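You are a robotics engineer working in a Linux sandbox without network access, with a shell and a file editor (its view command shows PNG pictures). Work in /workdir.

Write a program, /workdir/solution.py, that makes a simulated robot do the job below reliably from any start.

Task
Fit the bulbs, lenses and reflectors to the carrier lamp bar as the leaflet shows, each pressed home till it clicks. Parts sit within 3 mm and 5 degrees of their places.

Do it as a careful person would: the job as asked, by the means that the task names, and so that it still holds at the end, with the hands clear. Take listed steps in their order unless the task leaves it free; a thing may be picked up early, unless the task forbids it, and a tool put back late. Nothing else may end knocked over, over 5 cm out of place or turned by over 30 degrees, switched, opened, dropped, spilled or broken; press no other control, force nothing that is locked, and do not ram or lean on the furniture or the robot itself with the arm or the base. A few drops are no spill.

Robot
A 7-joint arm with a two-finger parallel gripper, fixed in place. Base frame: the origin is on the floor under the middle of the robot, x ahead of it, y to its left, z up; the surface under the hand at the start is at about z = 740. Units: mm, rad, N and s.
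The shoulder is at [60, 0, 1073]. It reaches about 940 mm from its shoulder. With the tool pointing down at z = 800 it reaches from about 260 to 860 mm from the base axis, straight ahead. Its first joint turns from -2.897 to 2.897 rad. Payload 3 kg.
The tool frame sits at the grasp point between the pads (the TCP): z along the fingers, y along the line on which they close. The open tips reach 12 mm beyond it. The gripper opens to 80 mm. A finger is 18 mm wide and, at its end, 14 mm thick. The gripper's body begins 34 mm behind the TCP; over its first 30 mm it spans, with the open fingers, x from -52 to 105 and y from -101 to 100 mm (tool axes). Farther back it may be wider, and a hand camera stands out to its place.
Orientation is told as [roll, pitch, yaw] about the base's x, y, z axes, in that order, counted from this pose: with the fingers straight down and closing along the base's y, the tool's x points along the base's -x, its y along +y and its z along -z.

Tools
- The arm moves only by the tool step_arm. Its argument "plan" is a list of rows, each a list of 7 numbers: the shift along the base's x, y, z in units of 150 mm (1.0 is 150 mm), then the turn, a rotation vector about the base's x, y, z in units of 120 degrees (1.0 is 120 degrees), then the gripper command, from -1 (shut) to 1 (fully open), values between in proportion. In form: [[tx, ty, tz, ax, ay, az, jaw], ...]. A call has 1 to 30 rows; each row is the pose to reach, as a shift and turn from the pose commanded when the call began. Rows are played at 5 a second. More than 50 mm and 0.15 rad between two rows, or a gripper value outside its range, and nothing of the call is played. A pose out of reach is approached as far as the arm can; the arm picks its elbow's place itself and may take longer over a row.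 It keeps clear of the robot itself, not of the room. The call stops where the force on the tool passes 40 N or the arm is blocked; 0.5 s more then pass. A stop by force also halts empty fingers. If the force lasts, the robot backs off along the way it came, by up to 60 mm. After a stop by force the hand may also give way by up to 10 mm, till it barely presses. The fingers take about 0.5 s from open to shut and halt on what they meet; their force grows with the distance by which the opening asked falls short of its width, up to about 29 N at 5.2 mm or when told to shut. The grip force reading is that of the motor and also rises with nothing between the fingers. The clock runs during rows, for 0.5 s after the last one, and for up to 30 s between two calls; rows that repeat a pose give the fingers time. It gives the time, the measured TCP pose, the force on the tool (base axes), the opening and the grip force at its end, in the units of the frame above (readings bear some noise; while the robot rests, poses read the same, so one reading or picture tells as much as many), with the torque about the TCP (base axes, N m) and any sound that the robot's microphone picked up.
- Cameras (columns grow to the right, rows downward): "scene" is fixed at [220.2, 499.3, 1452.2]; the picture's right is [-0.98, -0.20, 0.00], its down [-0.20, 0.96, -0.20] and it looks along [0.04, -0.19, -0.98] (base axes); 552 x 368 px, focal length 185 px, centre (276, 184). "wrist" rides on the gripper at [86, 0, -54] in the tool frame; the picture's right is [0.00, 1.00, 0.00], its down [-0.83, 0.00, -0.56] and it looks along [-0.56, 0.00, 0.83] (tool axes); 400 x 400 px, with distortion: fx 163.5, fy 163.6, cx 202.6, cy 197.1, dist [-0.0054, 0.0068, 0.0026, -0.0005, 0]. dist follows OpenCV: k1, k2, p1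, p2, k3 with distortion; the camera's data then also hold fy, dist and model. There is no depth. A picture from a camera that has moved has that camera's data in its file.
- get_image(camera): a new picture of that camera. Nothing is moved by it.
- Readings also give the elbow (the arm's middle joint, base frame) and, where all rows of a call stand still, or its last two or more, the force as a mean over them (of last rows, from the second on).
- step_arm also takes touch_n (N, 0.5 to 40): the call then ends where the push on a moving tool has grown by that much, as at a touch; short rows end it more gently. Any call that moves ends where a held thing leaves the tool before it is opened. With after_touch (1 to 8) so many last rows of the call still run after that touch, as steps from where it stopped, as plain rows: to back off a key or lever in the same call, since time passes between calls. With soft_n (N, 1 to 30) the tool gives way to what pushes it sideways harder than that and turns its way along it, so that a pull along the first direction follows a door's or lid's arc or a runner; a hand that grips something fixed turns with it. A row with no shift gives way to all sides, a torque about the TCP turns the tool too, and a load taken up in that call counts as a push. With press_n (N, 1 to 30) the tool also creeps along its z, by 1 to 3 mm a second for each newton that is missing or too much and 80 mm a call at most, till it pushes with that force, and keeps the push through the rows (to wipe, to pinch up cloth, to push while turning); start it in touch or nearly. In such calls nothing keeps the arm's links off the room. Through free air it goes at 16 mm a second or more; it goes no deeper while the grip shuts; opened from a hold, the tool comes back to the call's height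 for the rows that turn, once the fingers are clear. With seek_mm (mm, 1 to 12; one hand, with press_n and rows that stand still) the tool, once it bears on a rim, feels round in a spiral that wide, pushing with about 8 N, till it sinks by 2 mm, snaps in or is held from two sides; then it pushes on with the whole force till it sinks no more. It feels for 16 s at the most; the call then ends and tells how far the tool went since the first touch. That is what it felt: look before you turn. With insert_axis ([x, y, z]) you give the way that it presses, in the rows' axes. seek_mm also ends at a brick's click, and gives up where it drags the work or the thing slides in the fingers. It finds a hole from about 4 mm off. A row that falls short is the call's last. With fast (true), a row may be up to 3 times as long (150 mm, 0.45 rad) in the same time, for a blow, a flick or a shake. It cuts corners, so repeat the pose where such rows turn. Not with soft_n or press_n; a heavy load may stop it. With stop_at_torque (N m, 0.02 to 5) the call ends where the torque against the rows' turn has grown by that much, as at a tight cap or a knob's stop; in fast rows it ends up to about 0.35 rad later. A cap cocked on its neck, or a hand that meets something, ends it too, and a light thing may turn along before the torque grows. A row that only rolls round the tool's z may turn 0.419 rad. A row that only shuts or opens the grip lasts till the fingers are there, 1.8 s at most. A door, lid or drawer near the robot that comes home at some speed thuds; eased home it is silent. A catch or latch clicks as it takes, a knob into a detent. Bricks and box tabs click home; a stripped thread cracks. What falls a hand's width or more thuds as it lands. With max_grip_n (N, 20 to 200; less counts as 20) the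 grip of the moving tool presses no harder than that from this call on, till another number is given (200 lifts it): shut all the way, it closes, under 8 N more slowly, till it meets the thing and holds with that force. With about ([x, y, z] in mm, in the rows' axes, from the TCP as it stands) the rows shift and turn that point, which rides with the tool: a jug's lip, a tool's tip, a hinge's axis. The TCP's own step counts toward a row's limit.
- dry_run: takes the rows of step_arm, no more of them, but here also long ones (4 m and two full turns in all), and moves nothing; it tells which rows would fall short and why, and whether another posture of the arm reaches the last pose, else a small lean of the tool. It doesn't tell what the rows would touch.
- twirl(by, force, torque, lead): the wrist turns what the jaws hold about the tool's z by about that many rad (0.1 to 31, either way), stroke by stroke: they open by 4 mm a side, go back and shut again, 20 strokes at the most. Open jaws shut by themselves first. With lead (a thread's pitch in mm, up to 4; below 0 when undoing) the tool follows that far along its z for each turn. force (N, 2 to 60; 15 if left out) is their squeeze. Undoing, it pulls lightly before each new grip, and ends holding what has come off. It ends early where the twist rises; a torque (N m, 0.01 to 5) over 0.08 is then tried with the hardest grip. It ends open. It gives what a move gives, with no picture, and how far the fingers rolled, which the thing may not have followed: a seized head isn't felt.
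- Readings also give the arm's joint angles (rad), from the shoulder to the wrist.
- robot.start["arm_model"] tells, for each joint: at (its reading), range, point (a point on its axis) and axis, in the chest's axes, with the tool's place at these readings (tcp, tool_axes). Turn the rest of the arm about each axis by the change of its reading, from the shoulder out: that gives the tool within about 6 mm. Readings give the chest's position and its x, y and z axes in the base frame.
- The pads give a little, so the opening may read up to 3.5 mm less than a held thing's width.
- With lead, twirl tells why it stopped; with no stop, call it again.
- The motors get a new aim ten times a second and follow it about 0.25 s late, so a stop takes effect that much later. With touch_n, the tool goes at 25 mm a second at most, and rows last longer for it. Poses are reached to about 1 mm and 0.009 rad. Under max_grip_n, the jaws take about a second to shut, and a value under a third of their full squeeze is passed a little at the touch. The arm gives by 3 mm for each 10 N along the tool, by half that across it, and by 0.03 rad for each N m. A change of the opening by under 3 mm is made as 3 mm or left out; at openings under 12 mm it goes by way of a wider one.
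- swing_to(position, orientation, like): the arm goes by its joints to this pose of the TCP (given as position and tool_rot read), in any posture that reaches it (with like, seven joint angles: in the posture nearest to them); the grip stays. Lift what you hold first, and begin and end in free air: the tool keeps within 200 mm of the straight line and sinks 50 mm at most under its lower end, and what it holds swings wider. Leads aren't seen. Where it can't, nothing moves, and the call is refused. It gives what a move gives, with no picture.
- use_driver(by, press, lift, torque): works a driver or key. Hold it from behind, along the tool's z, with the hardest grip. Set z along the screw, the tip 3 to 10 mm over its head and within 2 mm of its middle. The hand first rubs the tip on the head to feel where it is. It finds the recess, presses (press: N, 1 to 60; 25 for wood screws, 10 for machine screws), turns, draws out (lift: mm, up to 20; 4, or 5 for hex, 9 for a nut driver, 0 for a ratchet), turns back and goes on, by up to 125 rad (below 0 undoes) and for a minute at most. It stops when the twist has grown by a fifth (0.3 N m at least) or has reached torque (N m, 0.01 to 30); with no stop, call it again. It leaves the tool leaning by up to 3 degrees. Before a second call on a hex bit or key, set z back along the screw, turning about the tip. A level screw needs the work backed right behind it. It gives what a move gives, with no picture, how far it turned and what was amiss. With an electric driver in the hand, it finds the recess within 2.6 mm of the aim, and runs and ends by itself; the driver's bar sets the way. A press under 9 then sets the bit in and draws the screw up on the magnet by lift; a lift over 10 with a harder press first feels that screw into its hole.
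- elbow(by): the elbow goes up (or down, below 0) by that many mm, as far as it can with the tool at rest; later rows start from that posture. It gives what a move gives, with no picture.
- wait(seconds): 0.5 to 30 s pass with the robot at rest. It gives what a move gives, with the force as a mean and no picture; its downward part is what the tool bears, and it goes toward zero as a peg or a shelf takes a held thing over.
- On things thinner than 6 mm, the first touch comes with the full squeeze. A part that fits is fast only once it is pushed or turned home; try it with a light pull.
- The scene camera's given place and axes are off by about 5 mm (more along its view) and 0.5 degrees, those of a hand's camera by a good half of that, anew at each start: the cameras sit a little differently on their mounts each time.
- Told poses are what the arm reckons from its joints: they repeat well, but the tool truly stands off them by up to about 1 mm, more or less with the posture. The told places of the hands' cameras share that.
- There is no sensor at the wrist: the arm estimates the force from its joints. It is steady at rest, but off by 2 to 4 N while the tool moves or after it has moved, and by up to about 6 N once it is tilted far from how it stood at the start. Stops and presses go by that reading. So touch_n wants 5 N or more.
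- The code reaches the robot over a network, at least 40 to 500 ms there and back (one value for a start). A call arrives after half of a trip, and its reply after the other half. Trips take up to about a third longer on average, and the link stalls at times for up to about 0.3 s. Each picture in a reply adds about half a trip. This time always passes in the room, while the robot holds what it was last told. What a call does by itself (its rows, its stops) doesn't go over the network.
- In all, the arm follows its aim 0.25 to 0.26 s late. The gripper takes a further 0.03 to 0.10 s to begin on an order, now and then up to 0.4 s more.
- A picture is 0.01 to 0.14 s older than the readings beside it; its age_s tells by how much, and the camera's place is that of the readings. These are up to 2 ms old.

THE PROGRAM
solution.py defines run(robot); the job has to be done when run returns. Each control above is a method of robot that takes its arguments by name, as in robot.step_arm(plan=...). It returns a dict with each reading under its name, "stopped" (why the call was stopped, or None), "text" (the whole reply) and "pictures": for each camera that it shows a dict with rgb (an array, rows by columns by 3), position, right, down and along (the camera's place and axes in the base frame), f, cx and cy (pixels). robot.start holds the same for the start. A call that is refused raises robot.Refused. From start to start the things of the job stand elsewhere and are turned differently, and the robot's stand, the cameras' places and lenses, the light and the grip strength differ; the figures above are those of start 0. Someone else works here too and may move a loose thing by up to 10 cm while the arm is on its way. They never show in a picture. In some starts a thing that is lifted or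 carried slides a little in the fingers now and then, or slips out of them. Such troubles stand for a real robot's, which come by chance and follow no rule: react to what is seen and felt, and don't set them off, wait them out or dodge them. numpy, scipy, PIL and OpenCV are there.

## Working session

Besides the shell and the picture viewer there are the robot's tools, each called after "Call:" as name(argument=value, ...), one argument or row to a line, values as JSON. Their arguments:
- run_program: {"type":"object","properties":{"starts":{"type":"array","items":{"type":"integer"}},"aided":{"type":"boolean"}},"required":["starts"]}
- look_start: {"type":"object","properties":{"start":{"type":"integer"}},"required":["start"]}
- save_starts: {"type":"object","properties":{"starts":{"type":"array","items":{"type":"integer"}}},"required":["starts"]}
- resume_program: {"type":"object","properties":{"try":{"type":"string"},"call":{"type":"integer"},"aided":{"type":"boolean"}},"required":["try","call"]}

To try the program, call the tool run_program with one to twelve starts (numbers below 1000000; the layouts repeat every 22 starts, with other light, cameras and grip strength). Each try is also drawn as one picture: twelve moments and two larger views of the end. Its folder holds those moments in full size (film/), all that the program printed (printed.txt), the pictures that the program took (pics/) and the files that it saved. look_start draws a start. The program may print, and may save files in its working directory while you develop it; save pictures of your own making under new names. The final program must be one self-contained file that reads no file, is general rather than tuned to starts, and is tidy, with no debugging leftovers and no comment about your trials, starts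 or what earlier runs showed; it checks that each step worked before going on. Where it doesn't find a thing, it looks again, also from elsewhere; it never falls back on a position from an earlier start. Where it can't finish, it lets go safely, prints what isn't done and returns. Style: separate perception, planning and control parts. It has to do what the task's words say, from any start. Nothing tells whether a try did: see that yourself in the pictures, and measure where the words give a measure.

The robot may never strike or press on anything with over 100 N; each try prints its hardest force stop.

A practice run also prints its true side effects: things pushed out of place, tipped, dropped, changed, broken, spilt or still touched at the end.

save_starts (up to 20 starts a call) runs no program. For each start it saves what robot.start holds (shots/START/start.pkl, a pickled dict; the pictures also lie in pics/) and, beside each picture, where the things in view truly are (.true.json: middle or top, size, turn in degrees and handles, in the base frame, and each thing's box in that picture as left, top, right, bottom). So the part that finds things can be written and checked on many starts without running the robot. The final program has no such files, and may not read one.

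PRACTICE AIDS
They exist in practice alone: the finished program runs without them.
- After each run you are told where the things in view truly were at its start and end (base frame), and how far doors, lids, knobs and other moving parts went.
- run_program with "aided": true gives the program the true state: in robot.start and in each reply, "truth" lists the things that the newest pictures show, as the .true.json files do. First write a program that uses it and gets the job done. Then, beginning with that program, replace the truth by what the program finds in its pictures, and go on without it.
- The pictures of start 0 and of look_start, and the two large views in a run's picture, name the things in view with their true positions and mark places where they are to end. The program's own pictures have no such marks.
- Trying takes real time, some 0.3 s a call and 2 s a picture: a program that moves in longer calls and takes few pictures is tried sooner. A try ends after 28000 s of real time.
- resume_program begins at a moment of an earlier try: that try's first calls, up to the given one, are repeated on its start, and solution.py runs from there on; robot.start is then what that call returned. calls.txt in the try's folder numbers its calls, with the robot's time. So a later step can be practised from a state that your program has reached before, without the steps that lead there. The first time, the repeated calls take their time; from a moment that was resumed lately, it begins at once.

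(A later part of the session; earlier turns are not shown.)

```bash
cd /workdir && sed -n 1,380p src/b_perception.py
```

```text
# ======================================================================================
# Perception
# ======================================================================================

class View:
    """A picture with its camera's model and its colours as seen against the table's wood."""

    WOOD = np.array([0.2, 0.33, 4.75])

    def __init__(self, picture, hand=None, opening=80.0):
        self.rgb = np.asarray(picture["rgb"], np.float32)
        self.told = Pose(np.array(picture["position"], float),
                         np.array([picture["right"], picture["down"], picture["along"]], float).T)
        self.camera, self.hand, self.opening = self.told, hand, opening
        self.focal = np.array([picture["f"], picture.get("fy", picture["f"])], float)
        self.centre = np.array([picture["cx"], picture["cy"]], float)
        self.distortion = np.array(picture.get("dist", np.zeros(5)), float)
        self.free = np.ones(self.rgb.shape[:2], bool)
        self._sort_colours()
        self.mount(np.zeros(6))

    def mounted(self, error):
        """The camera's pose, given its mounting error: a shift and a turn in its own axes."""
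        return self.told @ Pose(error[:3], turn(error[3:]))

    def mount(self, error):
        """Take up the mounting error, and mark the pixels that the hand itself hides."""
        self.camera = self.mounted(error)
        if self.hand is None:
            return self
        hidden = np.zeros(self.free.shape, np.uint8)
        for box in finger_boxes(self.opening):
            outline = cv2.convexHull(self.project(self.hand(box_corners(*box))).astype(np.float32))
            cv2.fillConvexPoly(hidden, np.round(outline).astype(np.int32), 1)
        hidden[int(self.project(self.hand([26.0, 0.0, -34.0]))[1]) - 6:] = 1
        self.free = cv2.dilate(hidden, np.ones((7, 7), np.uint8)) == 0
        return self

    def _sort_colours(self):
        red, green, blue = np.log(cv2.GaussianBlur(self.rgb, (0, 0), 0.6) + 4).transpose(2, 0, 1)
        self.grey = cv2.GaussianBlur(self.rgb.mean(2), (0, 0), 0.6)
        tones = np.dstack([red - green, green - blue, np.log(self.grey + 4)])
        woody = np.all(abs(tones - self.WOOD) < [0.17, 0.15, 0.9], axis=2)
        wood = np.median(tones[woody], axis=0) if woody.mean() > 0.1 else self.WOOD
        self.redness, self.yellowness, self.lightness = (tones - wood).astype(np.float32).transpose(2, 0, 1)
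        warmth = self.redness + self.yellowness
        shade = np.clip(-self.lightness, 0.0, 1.9)
        vivid = ramp(warmth - shade * (0.2 + 0.17 * shade), 0.4, 0.85)     # wood looks warmer in the shade
        ambery = ramp(self.yellowness / np.maximum(warmth, 0.1), 0.15, 0.4)
        neutral = ramp(-warmth, 0.12, 0.32)
        dark = ramp(-self.lightness, 0.7, 1.3)
        white = neutral * ramp(self.lightness, -0.35, 0.05)
        narrow_dark = ramp(cv2.morphologyEx(self.lightness, cv2.MORPH_BLACKHAT, np.ones((11, 11), np.uint8)), 0.2, 0.7)
        glare = np.maximum(ramp(-self.yellowness, 0.1, 0.2) * ramp(self.lightness, -0.5, -0.1),
                           ramp(self.lightness, 0.25, 0.4))
        self.share = {"red": vivid * (1 - ambery), "amber": vivid * ambery, "white": white, "dark": dark * (1 - vivid),
                      "cap": np.maximum(narrow_dark, neutral - white), "glare": glare * (1 - vivid),
                      "black": ramp(shade * (0.2 + 0.17 * shade) - warmth, 0.2, 0.5) * ramp(shade, 0.2, 0.5),
                      "wood": (1 - vivid) * (1 - neutral) * (1 - dark) * ramp(self.yellowness, -0.17, -0.09)}

    def project(self, points, camera=None):
        local = (camera or self.camera).local(points)
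        depth = np.maximum(local[..., 2], 1.0)
        x, y = np.clip(local[..., 0] / depth, -2.5, 2.5), np.clip(local[..., 1] / depth, -2.5, 2.5)
        k1, k2, p1, p2, k3 = self.distortion
        r2 = x * x + y * y
        radial = 1 + r2 * (k1 + r2 * (k2 + r2 * k3))
        bent = np.stack([x * radial + 2 * p1 * x * y + p2 * (r2 + 2 * x * x),
                         y * radial + p1 * (r2 + 2 * y * y) + 2 * p2 * x * y], axis=-1)
        return bent * self.focal + self.centre

    def rays(self, pixels):
        matrix = np.array([[self.focal[0], 0, self.centre[0]], [0, self.focal[1], self.centre[1]], [0, 0, 1]])
        ideal = cv2.undistortPoints(np.asarray(pixels, float).reshape(-1, 1, 2), matrix, self.distortion)[:, 0]
        return np.c_[ideal, np.ones(len(ideal))] @ self.camera.R.T

    def on_plane(self, pixels, height):
        """Where the rays of these pixels meet the level plane at this height."""
        rays = self.rays(pixels)
        return self.camera.p + rays * ((height - self.camera.p[2]) / np.minimum(rays[:, 2], -1e-3))[:, None]

    def showing(self, solids, margin=2.0):
        """The pixels whose rays meet one of these solids, each grown by the margin."""
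        rows, columns = np.mgrid[0.5:self.free.shape[0]:2, 0.5:self.free.shape[1]:2]
        rays = self.rays(np.c_[columns.ravel(), rows.ravel()])
        met = np.zeros(len(rays), bool)
        for solid in solids:
            rate = solid.normals @ rays.T + 1e-12
            length = (solid.offsets + margin - solid.normals @ self.camera.p)[:, None] / rate
            met |= np.where(rate < 0, length, 0).max(0) < np.where(rate > 0, length, np.inf).min(0)
        return np.kron(met.reshape(rows.shape), np.ones((2, 2), bool))

    def sample(self, image, points):
        """The image's values at these places, and whether each place is in sight."""
        pixels = self.project(points).astype(np.float32)
        grid = pixels.reshape(-1, pixels.shape[-2], 2)
        values, free = (cv2.remap(np.float32(layer), grid, None, cv2.INTER_LINEAR).reshape(pixels.shape[:-1])
                        for layer in (image, self.free))
        return values, (free > 0.99) & (self.camera.local(points)[..., 2] > 20)

    def detail(self, point):
        """Pixels per mm at this place."""
        return float(self.focal[0] / np.linalg.norm(point - self.camera.p))


class PlanView:
    """A level square grid, onto which the pictures of several views are laid."""

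    def __init__(self, frame, half, cell):
        self.frame, self.cell = frame, cell
        self.x, self.y = (np.arange(-h, h + 0.01, cell) for h in half)
        self.points = frame(np.dstack([*np.meshgrid(self.x, self.y), np.zeros((len(self.y), len(self.x)))]))

    def blend(self, views, layer, sharpness=0.0):
        """The mean of the views' layers, the nearer views weighing more; 0 where none sees."""
        total, weights = 0.0, 1e-12
        for view in views:
            values, seen = view.sample(layer(view), self.points)
            weight = seen * (400 / np.linalg.norm(self.points - view.camera.p, axis=2)) ** sharpness
            total, weights = total + weight * values, weights + weight
        return (total / weights).astype(np.float32)

    def match(self, layers, pattern, radius, step):
        """Per cell, the best score and yaw of a pattern; pattern(x, y) gives a weight for each layer."""
        span = np.arange(-int(radius / self.cell), int(radius / self.cell) + 1) * self.cell
        x, y = np.meshgrid(span, span)
        angles = np.arange(0, np.pi, step)
        best, best_yaw = np.full(layers[0].shape, -np.inf), np.zeros(layers[0].shape)
        for angle in angles:
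            c, s = np.cos(angle), np.sin(angle)
            score = sum(cv2.filter2D(layer, -1, weights.astype(np.float32), borderType=cv2.BORDER_CONSTANT)
                        for layer, weights in zip(layers, pattern(c * x + s * y, c * y - s * x)))
            best_yaw[score > best] = angle + self.frame.yaw
            best = np.maximum(best, score)
        return best, best_yaw


def evenly(region):
    return region / max(region.sum(), 1)


# ---- The bar --------------------------------------------------------------------------

def spot_bar(views, table, least, near=None):
    """The bar's rough pose, as a dark strip with a white label on wood; None if it isn't seen."""
    def pattern(x, y):
        def within(half_x, half_y):
            return (abs(x) < half_x) & (abs(y) < half_y)
        label, body = within(*LABEL_HALF), within(*BAR_HALF)
        border = within(BAR_HALF[0] + 35, BAR_HALF[1] + 35) & ~within(BAR_HALF[0] + 5, BAR_HALF[1] + 10)
        return 0.4 * evenly(body & ~label), 0.3 * evenly(label), 0.3 * evenly(border)

    middle, half, cell = ((0.0, 0.0), (1100, 1100), 7.0) if near is None else (near.p[:2], (480, 480), 4.0)
    plan = PlanView(flat_pose(*middle, table + BAR_TOP, 0.0), half, cell)
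    layers = [plan.blend(views, lambda view: 2 * view.share[name] - 1, 3) for name in ("dark", "white", "wood")]
    score, yaw = plan.match(layers, pattern, 335, deg(2))
    at = np.unravel_index(score.argmax(), score.shape)
    return flat_pose(*plan.points[at][:2], table, yaw[at]) if score[at] > least else None


def right_way_round(views, bar):
    """The bar's pose with x running from left to right: the label's red line is its lower one."""
    x, y = np.meshgrid(np.linspace(-45, 45, 46), np.linspace(3, 17, 8))
    redness = []
    for side in (-1, 1):
        samples = [view.sample(view.redness, bar(np.dstack([x, side * y, 0 * x + BAR_TOP]))) for view in views]
        redness.append(np.concatenate([values[seen] for values, seen in samples]).mean())
    return bar if redness[0] > redness[1] else Pose(bar.p, bar.R @ about_z(np.pi))


def bar_edges(eye):
    """Points on the bar's edges as seen from eye, in the bar's frame.

    Gives the points, their outward normals and 1 or -1 for a lighter or darker inside.
    """
    edges = []

    def rectangle(x0, x1, half_y, z, contrast, count, all_round=False):
        corners = np.array([[x0, -half_y, z], [x1, -half_y, z], [x1, half_y, z], [x0, half_y, z]])
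        for a, b in zip(corners, np.roll(corners, -1, axis=0)):
            normal = np.cross(b - a, UP) / np.linalg.norm(b - a)
            if all_round or (eye - a) @ normal < 0:
                edges.extend((a + t * (b - a), normal, contrast) for t in np.linspace(0.08, 0.92, count))

    rectangle(-LABEL_HALF[0], LABEL_HALF[0], LABEL_HALF[1], BAR_TOP, 1, 20, all_round=True)
    rectangle(1 - BAR_HALF[0], BAR_HALF[0] - 1, BAR_HALF[1] - 0.4, BAR_TOP - 1.7, -1, 30)
    for side in (-1, 1):
        for plate in PLATES:
            rectangle(*sorted(side * x for x in plate), PLATE_HALF_WIDTH, PLATE_TOP, 1, 10)
        for kind, (nx, ny) in itertools.product(BULBS, ring(1.0)):
            normal, middle = np.array([nx, ny, 0.0]), np.array([side * kind.station, 0.0, 0.0])
            height = PLATE_TOP if (eye - middle) @ normal > SOCKET_RADIUS else SOCKET_TOP
            edges.append((middle + SOCKET_RADIUS * normal + height * UP, normal, -1))
    points, normals, contrast = (np.array(column) for column in zip(*edges))
    return points + PRINT_RISE * UP, normals, contrast


def find_edges(view, camera, points, normals, contrast, reach):
    """Look up to reach pixels across each model edge for the step in brightness."""
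    pixels = view.project(points, camera)
    along = view.project(points + 0.1 * np.cross(normals, UP), camera) - pixels
    along /= np.linalg.norm(along, axis=1)[:, None] + 1e-9
    across = along[:, ::-1] * [1, -1]
    across *= np.sign(((view.project(points + 0.1 * normals, camera) - pixels) * across).sum(1))[:, None]
    offsets = np.arange(-reach - 1, reach + 1.01, 0.25)
    lines = pixels[:, None] + offsets[None, :, None] * across[:, None]
    profile = sum(map_coordinates(view.grey, (lines + k * along[:, None]).T[::-1], order=1).T for k in (-1, 0, 1)) / 3
    step, offsets = (profile[:, :-8] - profile[:, 8:]) * contrast[:, None], offsets[4:-4]
    peak, height = step.argmax(1), step.max(1)
    weight = np.maximum(step - 0.6 * height[:, None], 0) * (abs(offsets - offsets[peak][:, None]) < 2)
    found = pixels + ((weight * offsets).sum(1) / (weight.sum(1) + 1e-9))[:, None] * across
    clear = map_coordinates(view.free.astype(np.float32), lines.T[::-1], order=0).min(0) > 0
    return found, across, clear & (height > 10) & (peak > 0) & (peak < len(offsets) - 1)


def fit_bar(views, bar, mount, height_slack=10.0):
    """Fit the bar's pose, the table's height and the camera's mount to the bar's edges.

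    Gives the pose, the mounting error and the number of edge points that agree with them.
    """
    lever = np.array([1, 1, 1, 200, 200, 200])
    slack = np.r_[30, 30, height_slack, 30, np.full(6, 8), 0.5, np.ones(3 * len(views))]

    def unpack(x):
        error = mount + x[4:10] / lever
        cameras = [view.mounted(error).shifted(shift) for view, shift in zip(views, x[11:].reshape(-1, 3))]
        return flat_pose(*(bar.p + x[:3]), bar.yaw + x[3] / 200), error, cameras

    def misses(x):
        pose, _, cameras = unpack(x)
        return np.concatenate([((view.project(pose(points), camera) - found) * across).sum(1) + contrast * x[10]
                               for view, camera, (points, contrast, found, across) in zip(views, cameras, matches)])

    x = np.zeros(len(slack))
    for reach in (8, 5, 3, 2):
        pose, _, cameras = unpack(x)
        matches = []
        for view, camera in zip(views, cameras):
            points, normals, contrast = bar_edges(pose.local(camera.p))
            found, across, good = find_edges(view, camera, pose(points), normals @ pose.R.T, contrast, reach)
            matches.append((points[good], contrast[good], found[good], across[good]))
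        x = solve(misses, x, slack, scale=max(0.3, reach / 6))
    return *unpack(x)[:2], int((abs(misses(x)) < 0.7).sum())


class BarTracker:
    """Follows the bar by comparing what shows of its top with a first picture from the same pose."""

    def __init__(self, view, bar):
        self.points = PlanView(flat_pose(0, 0, BAR_TOP, 0), np.add(BAR_HALF, 3), 1.5).points
        self.first, self.seen = view.sample(view.grey, bar(self.points))

    def align(self, view, scene, bar):
        """The pose near this one in which both pictures agree best, and their correlation."""
        def pattern(image):
            fine, coarse = (cv2.GaussianBlur(image * shown, (0, 0), width)
                            / (cv2.GaussianBlur(shown, (0, 0), width) + 1e-6) for width in (blur, 4 * blur))
            return (fine - coarse)[shown > 0] / 20

        def moved(x):
            return bar @ flat_pose(x[0], x[1], 0, x[2] / 200)

        def look(pose):
            return view.sample(view.grey, pose(self.points))[0]

        for blur in (5.0, 2.5, 0.7):
            covered, seen = view.sample(view.showing(scene.fitted_solids(bar) + scene.upset_solids(), 3.0),
                                        bar(self.points))
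            shown = (self.seen & seen & (covered == 0)).astype(np.float32)
            if shown.mean() < 0.1:
                return bar, 0.0
            bar = moved(solve(lambda x: pattern(look(moved(x)) - self.first), np.zeros(3), np.full(3, 30.0),
                              scale=1.0, rounds=8, probe=0.4))
        return bar, float(np.corrcoef(pattern(look(bar)), pattern(self.first))[0, 1])

    def follow(self, view, scene):
        """The bar's pose now, or None if it isn't seen well."""
        bar, match = self.align(view, scene, scene.bar)
        if match < 0.75 and (rough := spot_bar([view], scene.table, 0.1, scene.bar)):
            yaw = scene.bar.yaw + wrap(rough.yaw - scene.bar.yaw, np.pi)
            bar, match = self.align(view, scene, flat_pose(*rough.p, yaw))
        return bar if match >= 0.75 else None


def solve(misses, x, slack, scale, rounds=4, probe=0.05):
    """Robust Gauss-Newton steps; slack tells how far each unknown may plausibly lie from 0."""
    for _ in range(rounds):
        miss = misses(x)
        slopes = np.array([misses(x + probe * unit) - miss for unit in np.eye(len(x))]).T / probe
        weighted = slopes.T / (1 + (miss / scale) ** 2)
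        step = np.linalg.solve(weighted @ slopes + np.diag(slack ** -2.0), -weighted @ miss - x / slack ** 2)
        x = x + step
        if abs(step).max() < 0.02:
            break
    return x


# ---- The parts ------------------------------------------------------------------------

SURE = 0.68     # a find of this quality is taken for a part


def outside(corners, pixels):
    """How many pixels each pixel lies outside the hull of these corners; below 0 inside."""
    hull = corners[cv2.convexHull(corners.astype(np.float32), returnPoints=False)[:, 0]]
    normals = (np.roll(hull, -1, axis=0) - hull)[:, ::-1] * [1, -1]
    normals /= np.linalg.norm(normals, axis=1)[:, None] + 1e-9
    return (pixels @ normals.T - (hull * normals).sum(1)).max(1)


class Outline:
    """Compares a part's model with the patch of a picture round it."""

    def __init__(self, view, kind, pose, hidden, margin):
        self.view, self.kind = view, kind
        corners = view.project(pose(np.vstack([kind.shell, *kind.cap])))
        low, high = corners.min(0) - margin, corners.max(0) + margin
        stride = max(1, int((high - low).max() / 70))
        columns, rows = np.mgrid[tuple(slice(int(a), int(b) + 1, stride) for a, b in zip(low, high))].reshape(2, -1)
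        self.pixels = np.c_[columns, rows].astype(float)
        at = np.clip(rows, 0, view.free.shape[0] - 1), np.clip(columns, 0, view.free.shape[1] - 1)
        self.seen = view.free[at] & ~hidden[at] & (at[0] == rows) & (at[1] == columns)
        self.colour, self.cap, self.wood = (view.share[name][at] for name in (kind.colour, "cap", "wood"))
        glare = view.share["glare"][at] if kind.colour != "white" else 0.0
        self.weight = self.seen * (1 - glare)

    def draw(self, pose, bleed, soft):
        def covered(corners, grown):
            return 0.5 - 0.5 * np.tanh((outside(self.view.project(pose(corners)), self.pixels) - grown) / (2 * soft))
        shell = covered(self.kind.shell, bleed)
        if self.kind.family == "lens":
            # Its flanks mirror the table when seen at a slant; only the upper end surely shows its colour.
            corners = pose(self.kind.shell)
            corners[:, 2] = np.maximum(corners[:, 2], corners[:, 2].max() - 12)
            shell = np.clip(self.colour, covered(pose.local(corners), bleed), shell)
        return shell, np.max([0 * shell] + [covered(piece, 0.0) for piece in self.kind.cap], axis=0) * (1 - shell)

    def misses(self, pose, bleed=0.0, soft=0.5):
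        shell, cap = self.draw(pose, bleed, soft)
        miss = (shell - self.colour) * self.weight
        if not self.kind.cap:
            return miss
        # A stem is dark or gleams white, as the light falls.
        stem = np.maximum(self.cap, self.colour if self.kind.colour == "white" else 1 - self.weight)
        return np.r_[miss * (1 - cap), 0.7 * (shell + cap - np.maximum(stem, self.colour)) * self.seen,
                     0.7 * shell * self.cap * self.seen]

    def quality(self, pose):
        """The overlap of model and picture, lowered where the part is partly out of sight."""
        shell, cap = self.draw(pose, 0.0, 0.4)
        distance = outside(self.view.project(pose(self.kind.shell)), self.pixels)
        near = (distance < 5) * self.weight * (1 - cap)
        overlap = (np.minimum(shell, self.colour) * near).sum() / ((np.maximum(shell, self.colour) * near).sum() + 1e-9)
        return float(overlap * min(1.0, 1.15 * (shell * self.seen).sum() / (shell.sum() + 1e-9)))

    def wood_around(self, pose):
        distance = outside(self.view.project(pose(self.kind.shell)), self.pixels)
        around = (distance > 2) & self.seen
        return float(self.wood[around].mean()) if around.any() else 0.0


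def fit_pose(view, kind, pose, hidden, moved, slack, stages=((10, 1.5), (5, 0.6))):
    """Fit the pose moved(pose, x) to the picture; gives a Part."""
    for margin, soft in stages:
        outline = Outline(view, kind, pose, hidden, margin)
        x = solve(lambda x: outline.misses(moved(pose, x[1:]), x[0], soft), np.zeros(1 + len(slack)),
                  np.r_[0.5, slack], scale=0.7, rounds=6)
        pose = moved(pose, x[1:])
    return Part(kind, pose, outline.quality(pose), view.detail(pose.p))


def fit_part(view, kind, pose, hidden):
    """Fit a part that lies on a level surface."""
    def moved(pose, x):
        return Pose(pose.p + [x[0], x[1], 0.0], about_z(x[2] / 20) @ pose.R)
    return fit_pose(view, kind, pose, hidden, moved, [20, 20, 0.01 if kind.family == "reflector" else 20])
```

```bash
cd /workdir && sed -n 380,730p src/b_perception.py; cat build.sh; awk 'length>120 {print FILENAME": "FNR}' src/[a-e]_*.py
```

```text
def guess_pose(view, kind, pixel, level, hidden):
    """A first pose for a part whose coloured piece shows round this pixel."""
    height = level + kind.size[2] / 2
    middle = (kind.shell.min(0) + kind.shell.max(0)) / 2
    spot = view.on_plane(pixel, height + middle[2])[0] - middle[2] * UP
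    period = 2 * np.pi if kind.family == "bulb" else np.pi
    yaws = [0.0] if kind.family == "reflector" else np.arange(0, period, deg(15))
    poses = [Pose(spot - middle[0] * heading(yaw), about_z(yaw)) for yaw in yaws]
    outline = Outline(view, kind, poses[0], hidden, 6 + 0.6 * kind.size[0] * view.detail(spot))
    return min(poses, key=lambda pose: np.square(outline.misses(pose, soft=0.8)).sum()), outline


def blobs(view, colour, hidden):
    """The patches of a colour, largest first: (area, middle pixel, whether an edge of the view cuts it)."""
    mask = ((view.share[colour] > 0.5) & view.free & ~hidden).astype(np.uint8)
    mask = cv2.morphologyEx(mask, cv2.MORPH_CLOSE, np.ones((3, 3), np.uint8))
    count, labels, stats, middles = cv2.connectedComponentsWithStats(mask)
    fringe = cv2.erode(view.free.astype(np.uint8), np.ones((5, 5), np.uint8), borderValue=0) == 0
    cut = np.bincount(labels[fringe], minlength=count) > 0.5 * np.sqrt(stats[:, cv2.CC_STAT_AREA])
    return sorted(zip(stats[1:, cv2.CC_STAT_AREA], middles[1:], cut[1:]), key=lambda blob: -blob[0])


def spot_parts(view, scene):
    """The loose parts that a view shows on the table."""
    on_bar, on_leaflet = view.showing(scene.bar_solids()), view.showing(scene.leaflet_solids(), 4.0)
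    taken = view.showing(scene.fitted_solids() + scene.upset_solids(), 3.0)
    gleaming = view.showing([part.solid() for part in scene.loose if part.kind in COVERS and part.quality > SURE], 0.0)
    found = []
    for colour in ("red", "amber", "white"):
        hidden = taken | (on_bar | on_leaflet | gleaming if colour == "white" else False)
        for area, pixel, cut in blobs(view, colour, hidden):
            spot = view.on_plane(pixel, scene.table + 15)[0]
            steep = view.camera.p[2] - spot[2] > 0.5 * flat_distance(view.camera.p, spot)
            if area < 8 or not steep or taken[int(pixel[1]), int(pixel[0])] or flat_distance(spot, scene.bar.p) > 750:
                continue
            fits = []
            for kind in (kind for kind in KINDS if kind.colour == colour and not (cut and kind.family == "bulb")):
                expected = cv2.contourArea(cv2.convexHull(view.project(kind.shell + spot).astype(np.float32)))
                if 0.25 * expected < area < 2.5 * expected:
                    guess, outline = guess_pose(view, kind, pixel, scene.table, hidden)
                    if outline.wood_around(guess) > 0.2:
                        fits.append(fit_part(view, kind, guess, hidden))
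            best = max(fits, key=lambda part: part.quality, default=None)
            if best is not None and best.quality > 0.45 and stands_free(view, scene, best, on_leaflet):
                found.append(replace(best, quality=min(best.quality, 0.55), detail=0.0) if cut else best)
                taken = taken | view.showing([best.solid()], 1.0)
    return found


def stands_free(view, scene, part, on_leaflet):
    """Whether a find stands on the table, and is no print or reflection on the bar or the leaflet."""
    foot = np.array([*part.pose.p[:2], scene.table])
    column, row = np.clip(view.project(foot), 0, np.array(on_leaflet.shape[::-1]) - 1).astype(int)
    return not on_leaflet[row, column] and not np.all(np.abs(scene.bar.local(foot)[:2]) < BAR_HALF)


def merge_parts(finds):
    """One part for each spot: the find that was seen best."""
    parts = []
    for find in sorted(finds, key=lambda part: -part.merit):
        if all(flat_distance(find.pose.p, part.pose.p) > (find.kind.size[1] + part.kind.size[1]) / 2 for part in parts):
            parts.append(find)
    return parts


def update_parts(view, scene):
    """Bring the list of loose parts up to date with a view."""
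    shown = [part for part in scene.loose if part.upset or part.doubt]
    for find in spot_parts(view, scene):
        same = [part for part in scene.loose if part.kind.colour == find.kind.colour and part not in shown
                and flat_distance(part.pose.p, find.pose.p) < 0.8 * max(part.kind.size[1], find.kind.size[1])]
        if same:
            part = min(same, key=lambda part: flat_distance(part.pose.p, find.pose.p))
            moved = find.quality > 0.85 and flat_distance(part.pose.p, find.pose.p) > 4 + 4 / find.detail
            if find.quality > SURE and (moved or find.merit > part.merit):
                part.kind, part.pose, part.quality, part.detail = find.kind, find.pose, find.quality, find.detail
            shown.append(part)
        elif find.quality > SURE:
            scene.loose.append(find)
            shown.append(find)
    scene.loose = [part for part in scene.loose if part in shown or not is_gone(view, scene, part)]


def colour_share(view, part, hidden):
    """How much of a part's outline shows its colour, and how much of it is in sight."""
    outline = Outline(view, part.kind, part.pose, hidden, 3)
    shell = outside(view.project(part.pose(part.kind.shell)), outline.pixels) < 0
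    return (float((shell * outline.weight * outline.colour).sum() / ((shell * outline.weight).sum() + 1e-9)),
            float((shell * outline.seen).sum() / (shell.sum() + 1e-9)))


def is_gone(view, scene, part):
    """Whether a view shows clearly that the part is no longer where it was."""
    if view.detail(part.pose.p) < 0.4 or not view.sample(view.grey, part.pose.p[None])[1][0]:
        return False
    sight = np.linspace(part.pose.p, view.camera.p, 60)
    if any(solid.distance(sight).min() < 4 for solid in scene.solids(without=(part,))):
        return False
    share, seen = colour_share(view, part, ~view.free)
    return seen > 0.9 and share < 0.25


def has_moved(view, part):
    """Whether a near view shows the part off its known pose; the more often that was wrong, the more it takes."""
    share, seen = colour_share(view, part, ~view.free)
    fit = fit_part(view, part.kind, part.pose, ~view.free)
    lever = 10 if part.kind.family == "bulb" else 0.4 * part.kind.size[0]
    off = max(flat_distance(fit.pose.p, part.pose.p), lever * abs(wrap(fit.pose.yaw - part.pose.yaw)))
    return seen > 0.3 and share < 0.45 - 0.15 * part.failures or fit.quality > 0.8 and off > 5.5 + 4 * part.failures


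def face_grid(kind, x, y, face):
    """Points on the top of a lens (face 1) or across its open side (face -1), in its own frame."""
    x, y = np.meshgrid(x, y)
    return np.dstack([x, y, np.full(x.shape, face * kind.size[2] / 2)])


def ribbing(view, kind, pose):
    """How strongly the top of a lens shows ribs that run across it."""
    x = np.arange(7 - kind.size[0] / 2, kind.size[0] / 2 - 6.9, 0.5)
    grid = face_grid(kind, x, np.arange(-20, 20.1, 1.0), 1)
    top, seen = view.sample(np.log(view.rgb[..., :2].sum(2) + 8), pose(grid))
    waves = np.exp(2j * np.pi * x[:, None] / np.arange(4.5, 8.5, 0.05)) * np.hanning(len(x))[:, None]
    return float(abs(np.gradient(np.median(top, axis=0)) @ waves).max() / len(x)) if seen.all() else 0.0


def ribs_across(view, part):
    """The pose of a square lens, turned so that its ribs run across it as they do on the bar."""
    return max(part.pose, part.pose @ flat_pose(0, 0, 0, np.pi / 2), key=lambda pose: ribbing(view, part.kind, pose))


# ---- Covers that have been upset ------------------------------------------------------

COMPASS = ring(1.0, 24)


@dataclass(frozen=True, eq=False)
class Silhouette:
    """A patch of a picture that no known thing accounts for, told by how far it extends in each direction."""
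    view: View
    colour: str
    middle: np.ndarray
    area: float             # as if it lay across the view at the height of the bar, mm^2
    extent: np.ndarray
    whole: np.ndarray       # for each direction, whether nothing hides its edge

    def misses(self, kind, pose):
        corners = REFLECTOR_BODY if self.colour == "dark" else kind.shell
        miss = (self.view.project(pose(corners)) @ COMPASS.T).max(0) - self.extent
        return np.where(self.whole, miss, np.minimum(miss, 0))


def silhouettes(view, scene, colour, without=()):
    """The patches of a colour that are large enough for a cover and belong to no known thing."""
    known = [part for part in scene.loose if part not in without and not part.doubt]
    known += [Part(kind, scene.place(kind, side)) for kind, side in scene.fitted]
    alike = [part.solid() for part in known if colour in (part.kind.colour, "dark")] + scene.leaflet_solids()
    share = view.share[colour]
    if colour == "dark":
        alike, share = alike + scene.bar_solids(), view.share["black"]
    mask = (share > 0.5) & view.free & ~view.showing(alike, 3.0)
    mask = cv2.morphologyEx(mask.astype(np.uint8), cv2.MORPH_CLOSE, np.ones((3, 3), np.uint8))
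    mask = cv2.morphologyEx(mask, cv2.MORPH_OPEN, np.ones((7, 7) if colour == "dark" else (2, 2), np.uint8))
    clear = view.free & ~(view.showing(alike + [part.solid() for part in known], 3.0) & (mask == 0))
    clear = cv2.erode(clear.astype(np.uint8), np.ones((5, 5), np.uint8), borderValue=0) > 0
    found = []
    for contour in cv2.findContours(mask, cv2.RETR_EXTERNAL, cv2.CHAIN_APPROX_SIMPLE)[0]:
        hull = cv2.convexHull(contour)[:, 0]
        middle, reach = (hull.min(0) + hull.max(0)) / 2, hull @ COMPASS.T
        area = cv2.contourArea(hull) / view.detail(view.on_plane(middle, scene.table + BAR_TOP)[0]) ** 2
        if 300 < area < (4500 if colour == "dark" else 25000) and cv2.contourArea(contour) > 60:
            columns, rows = hull[reach.argmax(0)].T
            found.append(Silhouette(view, colour, middle, area, reach.max(0) + 0.3, clear[rows, columns]))
    return found


def colours_of(kind):
    return (kind.colour, "dark") if kind is REFLECTOR else (kind.colour,)


def spot_strays(view, scene, kind):
    """Places on the table or the bar where an upset cover of this kind may lie."""
    spots = [view.on_plane(patch.middle, scene.table + kind.size[2] / 2)[0] for colour in colours_of(kind)
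             for patch in silhouettes(view, scene, colour) if patch.area > 600 and patch.whole.mean() > 0.3]
    return [spot for spot in spots if flat_distance(spot, view.camera.p) < view.camera.p[2] - spot[2]
            and np.all(abs(scene.bar.local(spot)[:2]) < (560, 280))]


def hollowness(view, kind, pose):
    """How much darker the open side of a lens is than its rim; None if that side isn't in view."""
    half_x, half_y = np.array(kind.size[:2]) / 2

    def brightness(x, y):
        return view.sample(np.log(view.rgb[..., 0] + 8), pose(face_grid(kind, x, y, -1)))

    sight = pose.local(view.camera.p) + kind.size[2] / 2 * UP
    x, y, band = np.linspace(8 - half_x, half_x - 8, 14), np.linspace(8 - half_y, half_y - 8, 14), np.arange(0.5, 5)
    inside, seen = brightness(x, y)
    if sight[2] > -0.3 * np.linalg.norm(sight) or not seen.all():
        return None
    rims = [np.median(brightness(x, side * (half_y - band))[0].max(0)) for side in (-1, 1)]
    rims += [np.median(brightness(side * (half_x - band), y)[0].max(1)) for side in (-1, 1)]
    return float(sorted(rims)[1] - np.percentile(inside, 25))


def measure_cover(views, scene, part):
    """The pose of a cover that may lie in any way, from views of several sides; None if it isn't there."""
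    kind, patches = part.kind, []
    for view in views:
        aim, reach = view.project(part.pose.p), 60 * view.detail(part.pose.p)
        for colour in colours_of(kind):
            near = [patch for patch in silhouettes(view, scene, colour, (part,))
                    if np.linalg.norm(patch.middle - aim) < reach]
            if near:
                patches.append(max(near, key=lambda one: one.area / (reach + 3 * np.linalg.norm(one.middle - aim))))
                break
    if len(patches) < 2:
        return None

    def misses(pose):
        return np.concatenate([patch.misses(kind, pose) for patch in patches])

    def misfit(pose):
        cost = np.log1p(np.square(misses(pose) / 1.5)).mean()
        if kind is REFLECTOR:   # it is red from the front and dark from behind
            fronts = [pose.local(patch.view.camera.p)[2] * (-1 if patch.colour == "dark" else 1) for patch in patches]
            cost += np.mean(np.array(fronts) < -40)
        return cost

    def refined(pose):
        def moved(x):
            return Pose(pose.p + x[:3], turn(x[3:] / 30) @ pose.R)
        for scale in (5.0, 1.5):
            pose = moved(solve(lambda x: misses(moved(x)), np.zeros(6), np.full(6, 10.0), scale, rounds=6, probe=0.3))
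        return pose

    def look_of(pose):
        """How well a lens in this pose has its ribs and its hollow where the pictures show them."""
        hollow = [value for view in views if (value := hollowness(view, kind, pose)) is not None]
        ribs = [ribbing(view, kind, pose) for view in views if pose.local(view.camera.p)[2] > 80]
        return (2 * min(max(hollow, default=0.4) - 0.4, 1.2)
                + 2 * (ramp(max(ribs, default=0.0018), 0.001, 0.005) - 0.2))

    rays = np.array([patch.view.rays(patch.middle)[0] for patch in patches])
    across = np.eye(3) - rays[:, :, None] * rays[:, None] / np.square(rays).sum(1)[:, None, None]
    middle = np.linalg.solve(across.sum(0) + 0.01 * np.eye(3), 0.01 * part.pose.p + sum(
        flatten @ patch.view.camera.p for flatten, patch in zip(across, patches)))
    seeds = [Pose(middle, about_z(deg(yaw)) @ about_y(deg(tip)) @ about_z(deg(spin))) for yaw in range(0, 360, 30)
             for tip in range(0, 181, 30) for spin in ((0,) if kind is REFLECTOR else (0, 45, 90))]
    pose = min(map(refined, sorted(seeds, key=misfit)[:16]), key=misfit)
    if kind.family == "lens":
        # Its outline says little about which side is open.
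        poses = [refined(Pose(pose.p, pose.R @ R)) for R in CUBE_TURNS
                 if (abs(R) @ kind.size)[0] > kind.size[0] - 10 and R[:, 0].sum() > 0]
        pose = max(poses, key=lambda pose: look_of(pose) - misfit(pose))
    whole = np.concatenate([patch.whole for patch in patches])
    agreeing = (abs(misses(pose))[whole] < 3.5).sum()
    return settled(kind, pose, scene.table) if agreeing > max(24, 0.5 * whole.sum()) else None


def settled(kind, pose, table):
    """A measured pose, set square on a face and down on the table where it nearly is so."""
    rest = max((lie[2] for lie in kind.lies()), key=lambda up: up @ pose.R[2])
    R = pose.R @ turn(np.cross(rest, pose.R[2])) if rest @ pose.R[2] > np.cos(deg(15)) else pose.R
    height = pose.p[2] - kind.depth(R) - table
    return Pose(pose.p - height * UP if height < 7 else pose.p, R)


def is_upset(kind, pose, table):
    """Whether a measured cover does anything but stand upright on the table."""
    return pose.R[2, 2] < 0.99 or pose.p[2] > table + kind.size[2] / 2 + 1


# ---- The other things on the table ----------------------------------------------------

def spot_leaflet(views, scene):
    """The leaflet's front edge, where a wide white sheet meets the wood: (pose, half width) or None."""
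    border = []
    for view in views:
        white = (view.share["white"] > 0.5) & view.free & ~view.showing(scene.bar_solids(), 6.0)
        sheet = cv2.morphologyEx(white.astype(np.uint8), cv2.MORPH_CLOSE, np.ones((5, 5), np.uint8))
        sheet = cv2.morphologyEx(sheet, cv2.MORPH_OPEN, np.ones((7, 7), np.uint8))
        _, labels, stats, _ = cv2.connectedComponentsWithStats(sheet)
        sheet *= stats[labels, cv2.CC_STAT_AREA] > 1200     # a bulb is smaller
        wood = cv2.dilate(((view.share["wood"] > 0.5) & view.free).astype(np.uint8), np.ones((7, 7), np.uint8))
        rows, columns = np.nonzero((sheet > cv2.erode(sheet, np.ones((3, 3), np.uint8))) & (wood > 0))
        if len(rows):
            border.append(view.on_plane(np.c_[columns, rows], scene.table))
    if not border:
        return None
    away = bearing(scene.bar.R[:, 1] * np.sign(scene.bar.R[:, 1] @ scene.bar.p)) - np.pi / 2
    frame = flat_pose(*scene.bar.p, away)
    points = np.vstack(border)
    x, y, _ = frame.local(points).T
    points = points[(abs(x) < 520) & (y > BAR_HALF[1]) & (y < 480)]
    best = np.zeros(0, bool), None
    for yaw in away + deg(np.arange(-40, 40.1, 1.0)):
        depth = flat_pose(*frame.p, yaw).local(points)[:, 1]
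        for level in np.arange(0, 500, 4.0):
            on_line = abs(depth - level) < 4
            if on_line.sum() > best[0].sum():
                best = on_line, yaw
    if best[0].sum() < 60:
        return None
    x, y, _ = flat_pose(*frame.p, best[1]).local(points[best[0]]).T
    slope, level = np.polyfit(x, y, 1)
    edge = flat_pose(*frame.p, best[1]) @ flat_pose(0, level, 0, np.arctan(slope))
    # Along that line, the sheet is where its lower margin shows.
    margin = PlanView(edge @ flat_pose(0, 3, 6, 0), (700, 0), 2.0)
    paper = margin.blend(views, lambda view: view.share["white"] - view.share["wood"], 2)[0]
    middle = margin.x[np.convolve(paper, np.ones(int(LEAFLET_HALF_WIDTH) + 1), "same").argmax()]
    return edge @ flat_pose(middle, 0, 0, 0), LEAFLET_HALF_WIDTH + 3


def spot_blocks(views, scene):
    """The poses of the wooden blocks: tinted bars with a row of three dark holes."""
    def pattern(x, y):
        def within(grown):
            return (abs(x) < BLOCK_SIZE[0] / 2 + grown) & (abs(y) < BLOCK_SIZE[1] / 2 + grown)
        from_hole = np.min([np.hypot(x - at, y) for at in (-BLOCK_PITCH, 0, BLOCK_PITCH)], axis=0)
        return (evenly(from_hole < 4.5) - evenly(within(-4) & (from_hole > 8)),
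                evenly(within(-3) & (from_hole > 8)) - evenly(within(14) & ~within(5)))

    def on_table(view):
        return ~view.showing(scene.leaflet_solids() + scene.bar_solids()[:1], 1.0)

    plan = PlanView(scene.bar.shifted(BLOCK_SIZE[2] * UP), (560, 330), 2.5)
    dark = plan.blend(views, lambda view: ramp(-view.lightness, -0.3, 1.5) * on_table(view), 6)
    tint = plan.blend(views, lambda view: ramp(view.yellowness + 0.5 * view.redness, 0, 0.25) * view.share["wood"], 6)
    score, yaw = plan.match([dark, 0.5 * tint], pattern, 90, deg(4))
    blocks = []
    while score.max() > 0.6 and len(blocks) < 4:
        at = np.unravel_index(score.argmax(), score.shape)
        blocks.append(flat_pose(*plan.points[at][:2], scene.table + BLOCK_SIZE[2] / 2, yaw[at]))
        score[Solid.box(blocks[-1], (BLOCK_SIZE[0] - 10, BLOCK_SIZE[1] - 2, 50)).distance(plan.points) < 0] = 0
    return blocks


def table_spots(scene):
    """A grid of places that surely lie on the table, because they lie among the things that stand on it."""
    marks = [part.pose.p for part in scene.loose if part.quality > 0.84]
    marks += list(scene.bar(box_corners((-BAR_HALF[0], -90, 0), (BAR_HALF[0], 90, 0))))
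    x, y = np.meshgrid(np.arange(-600, 601, 18.0), np.arange(-400, 401, 18.0))
    spots = scene.bar(np.c_[x.ravel(), y.ravel(), np.zeros(x.size)])
    return spots[outside(np.array(marks)[:, :2], spots[:, :2]) < 0]
#!/bin/bash
# build.sh [final | extra files]
cd /workdir
if [ "$1" = final ]; then cat src/[a-e]_*.py > solution.py; else cat src/[a-e]_*.py src/z_dev.py "$@" > solution.py; fi
python -m py_compile solution.py && wc -l solution.py
python -u smoke.py
```

```bash
cd /workdir && cat src/z_dev.py; cat smoke.py; cat summ.py
```

```text
# ---- dev only ----
import pickle, time, traceback
_LOG = open('log.txt', 'w', buffering=1)
_print = print
def _l(*a): _print(*a, file=_LOG)
_r = lambda v, n=1: np.round(np.asarray(v, float), n).tolist()
_STD = {'stopped','text','time_s','position','tool_rot','wrist_force','moment','gripper_width','grasp_force','joint angles','elbow',"joints allow a turn about the tool's z of",'chest position','chest axes','truth','pictures','mean force','stops so far'}
class _Spy:
    def __init__(s, robot): s.r = robot; s.start = robot.start; s.Refused = robot.Refused; s.n = 0; s.job = None; s.t = 0; s.truth = None
    def __getattr__(s, name):
        def call(**kw):
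            s.n += 1
            try: d = getattr(s.r, name)(**kw)
            except s.r.Refused as e: _l('  #%d' % s.n, name, 'REFUSED', str(e)[:200]); raise
            if name == 'get_image': d = {**s.last, **d}
            s.last = d; s.t = d['time_s']; ex = {k: v for k, v in d.items() if k not in _STD}
            if name == 'get_image':
                c = dict(d['pictures'][kw['camera']]); c['p'] = np.array(d['position']); c['R'] = Rotation.from_euler('xyz', d['tool_rot']).as_matrix() @ FINGERS_DOWN
                c['truth'] = s.truth = d.get('truth'); c['width'] = d['gripper_width']; j = s.job; c['joints'] = d['joint angles']
                if j and j.scene:
                    sc = j.scene; f = lambda p: (p.p, p.R)
                    c['scene'] = dict(bar=f(sc.bar), mount=sc.mount, leaflet=sc.leaflet and (f(sc.leaflet[0]), sc.leaflet[1]), blocks=[f(b) for b in sc.blocks], loose=[(p.kind.name, f(p.pose), p.quality, p.detail, 0, p.upset, p.doubt) for p in sc.loose], fitted=[(k.name, x) for k, x in sc.fitted], load=j.hand and j.hand.load and (j.hand.load.kind.name, f(j.hand.load.pose), j.hand.load.width))
                pickle.dump(c, open('p_%04d.pkl' % s.n, 'wb')); _l('  #%d pic' % s.n)
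            elif name != 'wait':
                o = {k: v for k, v in kw.items() if k not in ('plan', 'position', 'orientation', 'like')}
                w = 'by %s' % _r(np.array(kw['plan'][-1][:3]) * 150) if 'plan' in kw else 'dq %.2f' % abs(np.array(d['joint angles']) - kw.get('like', 0)).max()
                _l('  #%d %.0fs' % (s.n, s.t), name[:5], w, o or '', 'p', d['position'], 'F', d['wrist_force'], 'w', d['gripper_width'], 'q', _r(d['joint angles']), (d['stopped'] or '')[:70], ex or '')
            return d
        return call
def _wrap(cls, name, after=None):
    f = getattr(cls, name)
    def g(self, *a, **k):
        _l('>', name, *[(x.kind.name, _r(x.pose.p), round(np.degrees(x.pose.yaw)), 'q%.2f' % x.quality) if isinstance(x, Part) else x.name if isinstance(x, Kind) else ('cost %.1f' % x.cost, _r(x.pose.p), 'z', _r(x.pose.R[:, 2], 2), x.opening) if isinstance(x, Reach) else _r(x.p) if isinstance(x, Pose) else x if isinstance(x, (int, float)) else '' for x in a])
        try: r = f(self, *a, **k)
        except Trouble as e: _l('! TROUBLE in', name, e, 'call', SPY.n); raise
        if after: after(self, r, *a)
        return r
    setattr(cls, name, g)
def _true(kind, p):
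    T = [t for t in SPY.truth or [] if kind.name in t['name']]
    return min(T, key=lambda t: np.linalg.norm(t['centre'] - p)) if T else None
def _insp(job, ok, part):
    t = _true(part.kind, part.pose.p)
    _l('= inspect', ok, part.kind.name, _r(part.pose.p), 'q%.2f' % part.quality, t and ('err', _r(part.pose.p - t['centre']), round(np.degrees(wrap(part.pose.yaw - deg(t['yaw']), np.pi))), t['tilt']))
def _held(tag):
    def f(hand, *a):
        if AIDED and hand.load:
            hand.arm.picture(); p = hand.arm.pose @ hand.load.pose; t = _true(hand.load.kind, p.p)
            _l('= held', tag, hand.load.kind.name, t and (_r((t['centre'] - p.p) @ hand.arm.pose.R), 'world', _r(t['centre'] - p.p), 'tilt', t['tilt']))
    return f
def _surv(job, r):
    sc = job.scene; _l('= survey bar', _r(sc.bar.p), _r(np.degrees(sc.bar.yaw)), 'mount', _r(sc.mount[:3]), 'leaflet', _r(sc.leaflet[0].p, 0), round(sc.leaflet[1]), 'blocks', len(sc.blocks), [(p.kind.name, round(p.quality, 2)) for p in sc.loose])
def _bar(job, r):
    T = [t for t in SPY.truth or [] if 'carrier' in t['name']]; b = job.scene.bar
    _l('= bar', _r(b.p[:2]), _r(np.degrees(b.yaw), 2), T and ('err', _r((b.p - T[0]['centre']) @ b.R)[:2], _r(np.degrees(wrap(b.yaw - deg(T[0]['yaw']))), 2)), len(job.scene.loose))
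for _n in ('move_part', 'make_ready', 'search', 'free_hand', 'fit', 'clear_away', 'confirm'): _wrap(Job, _n)
def _exam(job, pose, part):
    t = _true(part.kind, (pose or part.pose).p)
    _l('= examine', part.kind.name, pose and (_r(job.scene.bar.local(pose.p), 0), 'tilt', round(np.degrees(np.arccos(np.clip(pose.R[2, 2], -1, 1))))), t and ('true', t['tilt'], _r((pose or part.pose).p - t['centre'], 0)))
_wrap(Job, 'examine', _exam); _wrap(Hand, 'touch', lambda h, r, *a: _l('= touch %.1f' % r, 'tip %.1f' % (h.arm.pose.p[2] - FINGER_TIP - BAR_TOP - 740)))
_wrap(Job, 'inspect', _insp); _wrap(Job, 'survey', _surv); _wrap(Job, 'check_bar', _bar)
_wrap(Hand, 'take', _held('lifted')); _wrap(Hand, 'travel', _held('moved')); _wrap(Hand, 'lay'); _wrap(Hand, 'drag'); _wrap(Hand, 'seek'); _wrap(Hand, 'push')
_wrap(Hand, 'feel_down', lambda h, r, *a: _l('= felt %.1f' % r))
_wrap(Hand, 'insert', lambda h, r, *a: _l('= insert', h.load and h.load.kind.name, 'off', _r(h.arm.pose.p - a[0].p)))
def print(*a): _l('* ', *a)
_init = Job.__init__
def _ji(self, robot): _init(self, robot); robot.job = self
Job.__init__ = _ji
_run = run
def run(robot):
    global SPY, AIDED
    SPY = _Spy(robot); AIDED = robot.start.get('truth') is not None; t = time.process_time()
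    try: globals().get('experiment', _run)(SPY)
    except Exception: _l(traceback.format_exc()); _print(traceback.format_exc()[-200:])
    _print(len(SPY.job.scene.fitted), 'fitted; calls', SPY.n, 'sim %.0f' % SPY.t, 'cpu %.0f' % (time.process_time() - t))
import pickle,runpy,os
os.makedirs('/tmp/smoke',exist_ok=True); st=pickle.load(open('/workdir/shots/0/start.pkl','rb')); os.chdir('/tmp/smoke')
class R:
    start=st
    class Refused(Exception): pass
    def __getattr__(s,n):
        def f(**k): print('smoke ok:',n); os._exit(0)
        return f
runpy.run_path('/workdir/solution.py')['run'](R())
# compact summary of runs: summ.py runs...
import sys,re,numpy as np
for d in sys.argv[1:]:
    L=open(d.rstrip('/')+'/log.txt').read().split('\n'); out=[]; felt=[]; bar=[]; ins=[]
    for i,l in enumerate(L,1):
        if l.startswith('* ') and 'All parts' not in l: out.append('\n    %d:%s\n   '%(i,l[2:110]))
        elif l.startswith('> lay'): out.append('m')
        elif l.startswith('= examine'): out.append('\n    %d:%s '%(i,re.sub(r"[(),']|\.0",'',l[10:])))
        elif l.startswith('= touch'): out.append('(%s)'%l[2:])
        elif l.startswith('> drag'): out.append('D')
        elif l.startswith('> seek'): out.append('s')
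        elif l.startswith('> push'): out.append('p')
        elif l.startswith('> clear'): out.append('C')
        elif l.startswith('= insert'): out.append('|')
        elif l.startswith('= inspect False'): out.append('(x%d)'%i)
        elif l.startswith('Trace'): out.append('CRASH%d'%i)
        elif 'thud' in l: out.append('THUD%d'%i)
        elif 'REFUSED' in l: out.append('R%d'%i)
        elif re.search(r'stopped',l) and 'touch_n' not in l and 'seek' not in l: out.append('STOP%d'%i)
        if (m:=re.match(r"= bar .*'err', \[(.*?), (.*?)\], (.*?)\)",l)): bar.append([float(x) for x in m.groups()])
        if (m:=re.match(r"= inspect True.*'err', \[(.*?), (.*?),",l)): ins.append(np.hypot(*[float(x) for x in m.groups()]))
    print(d.split('/')[1],''.join(out),*(['bar',np.abs(bar).max(0)] if bar else []),*(['insp %.1f'%max(ins)] if ins else []))
```

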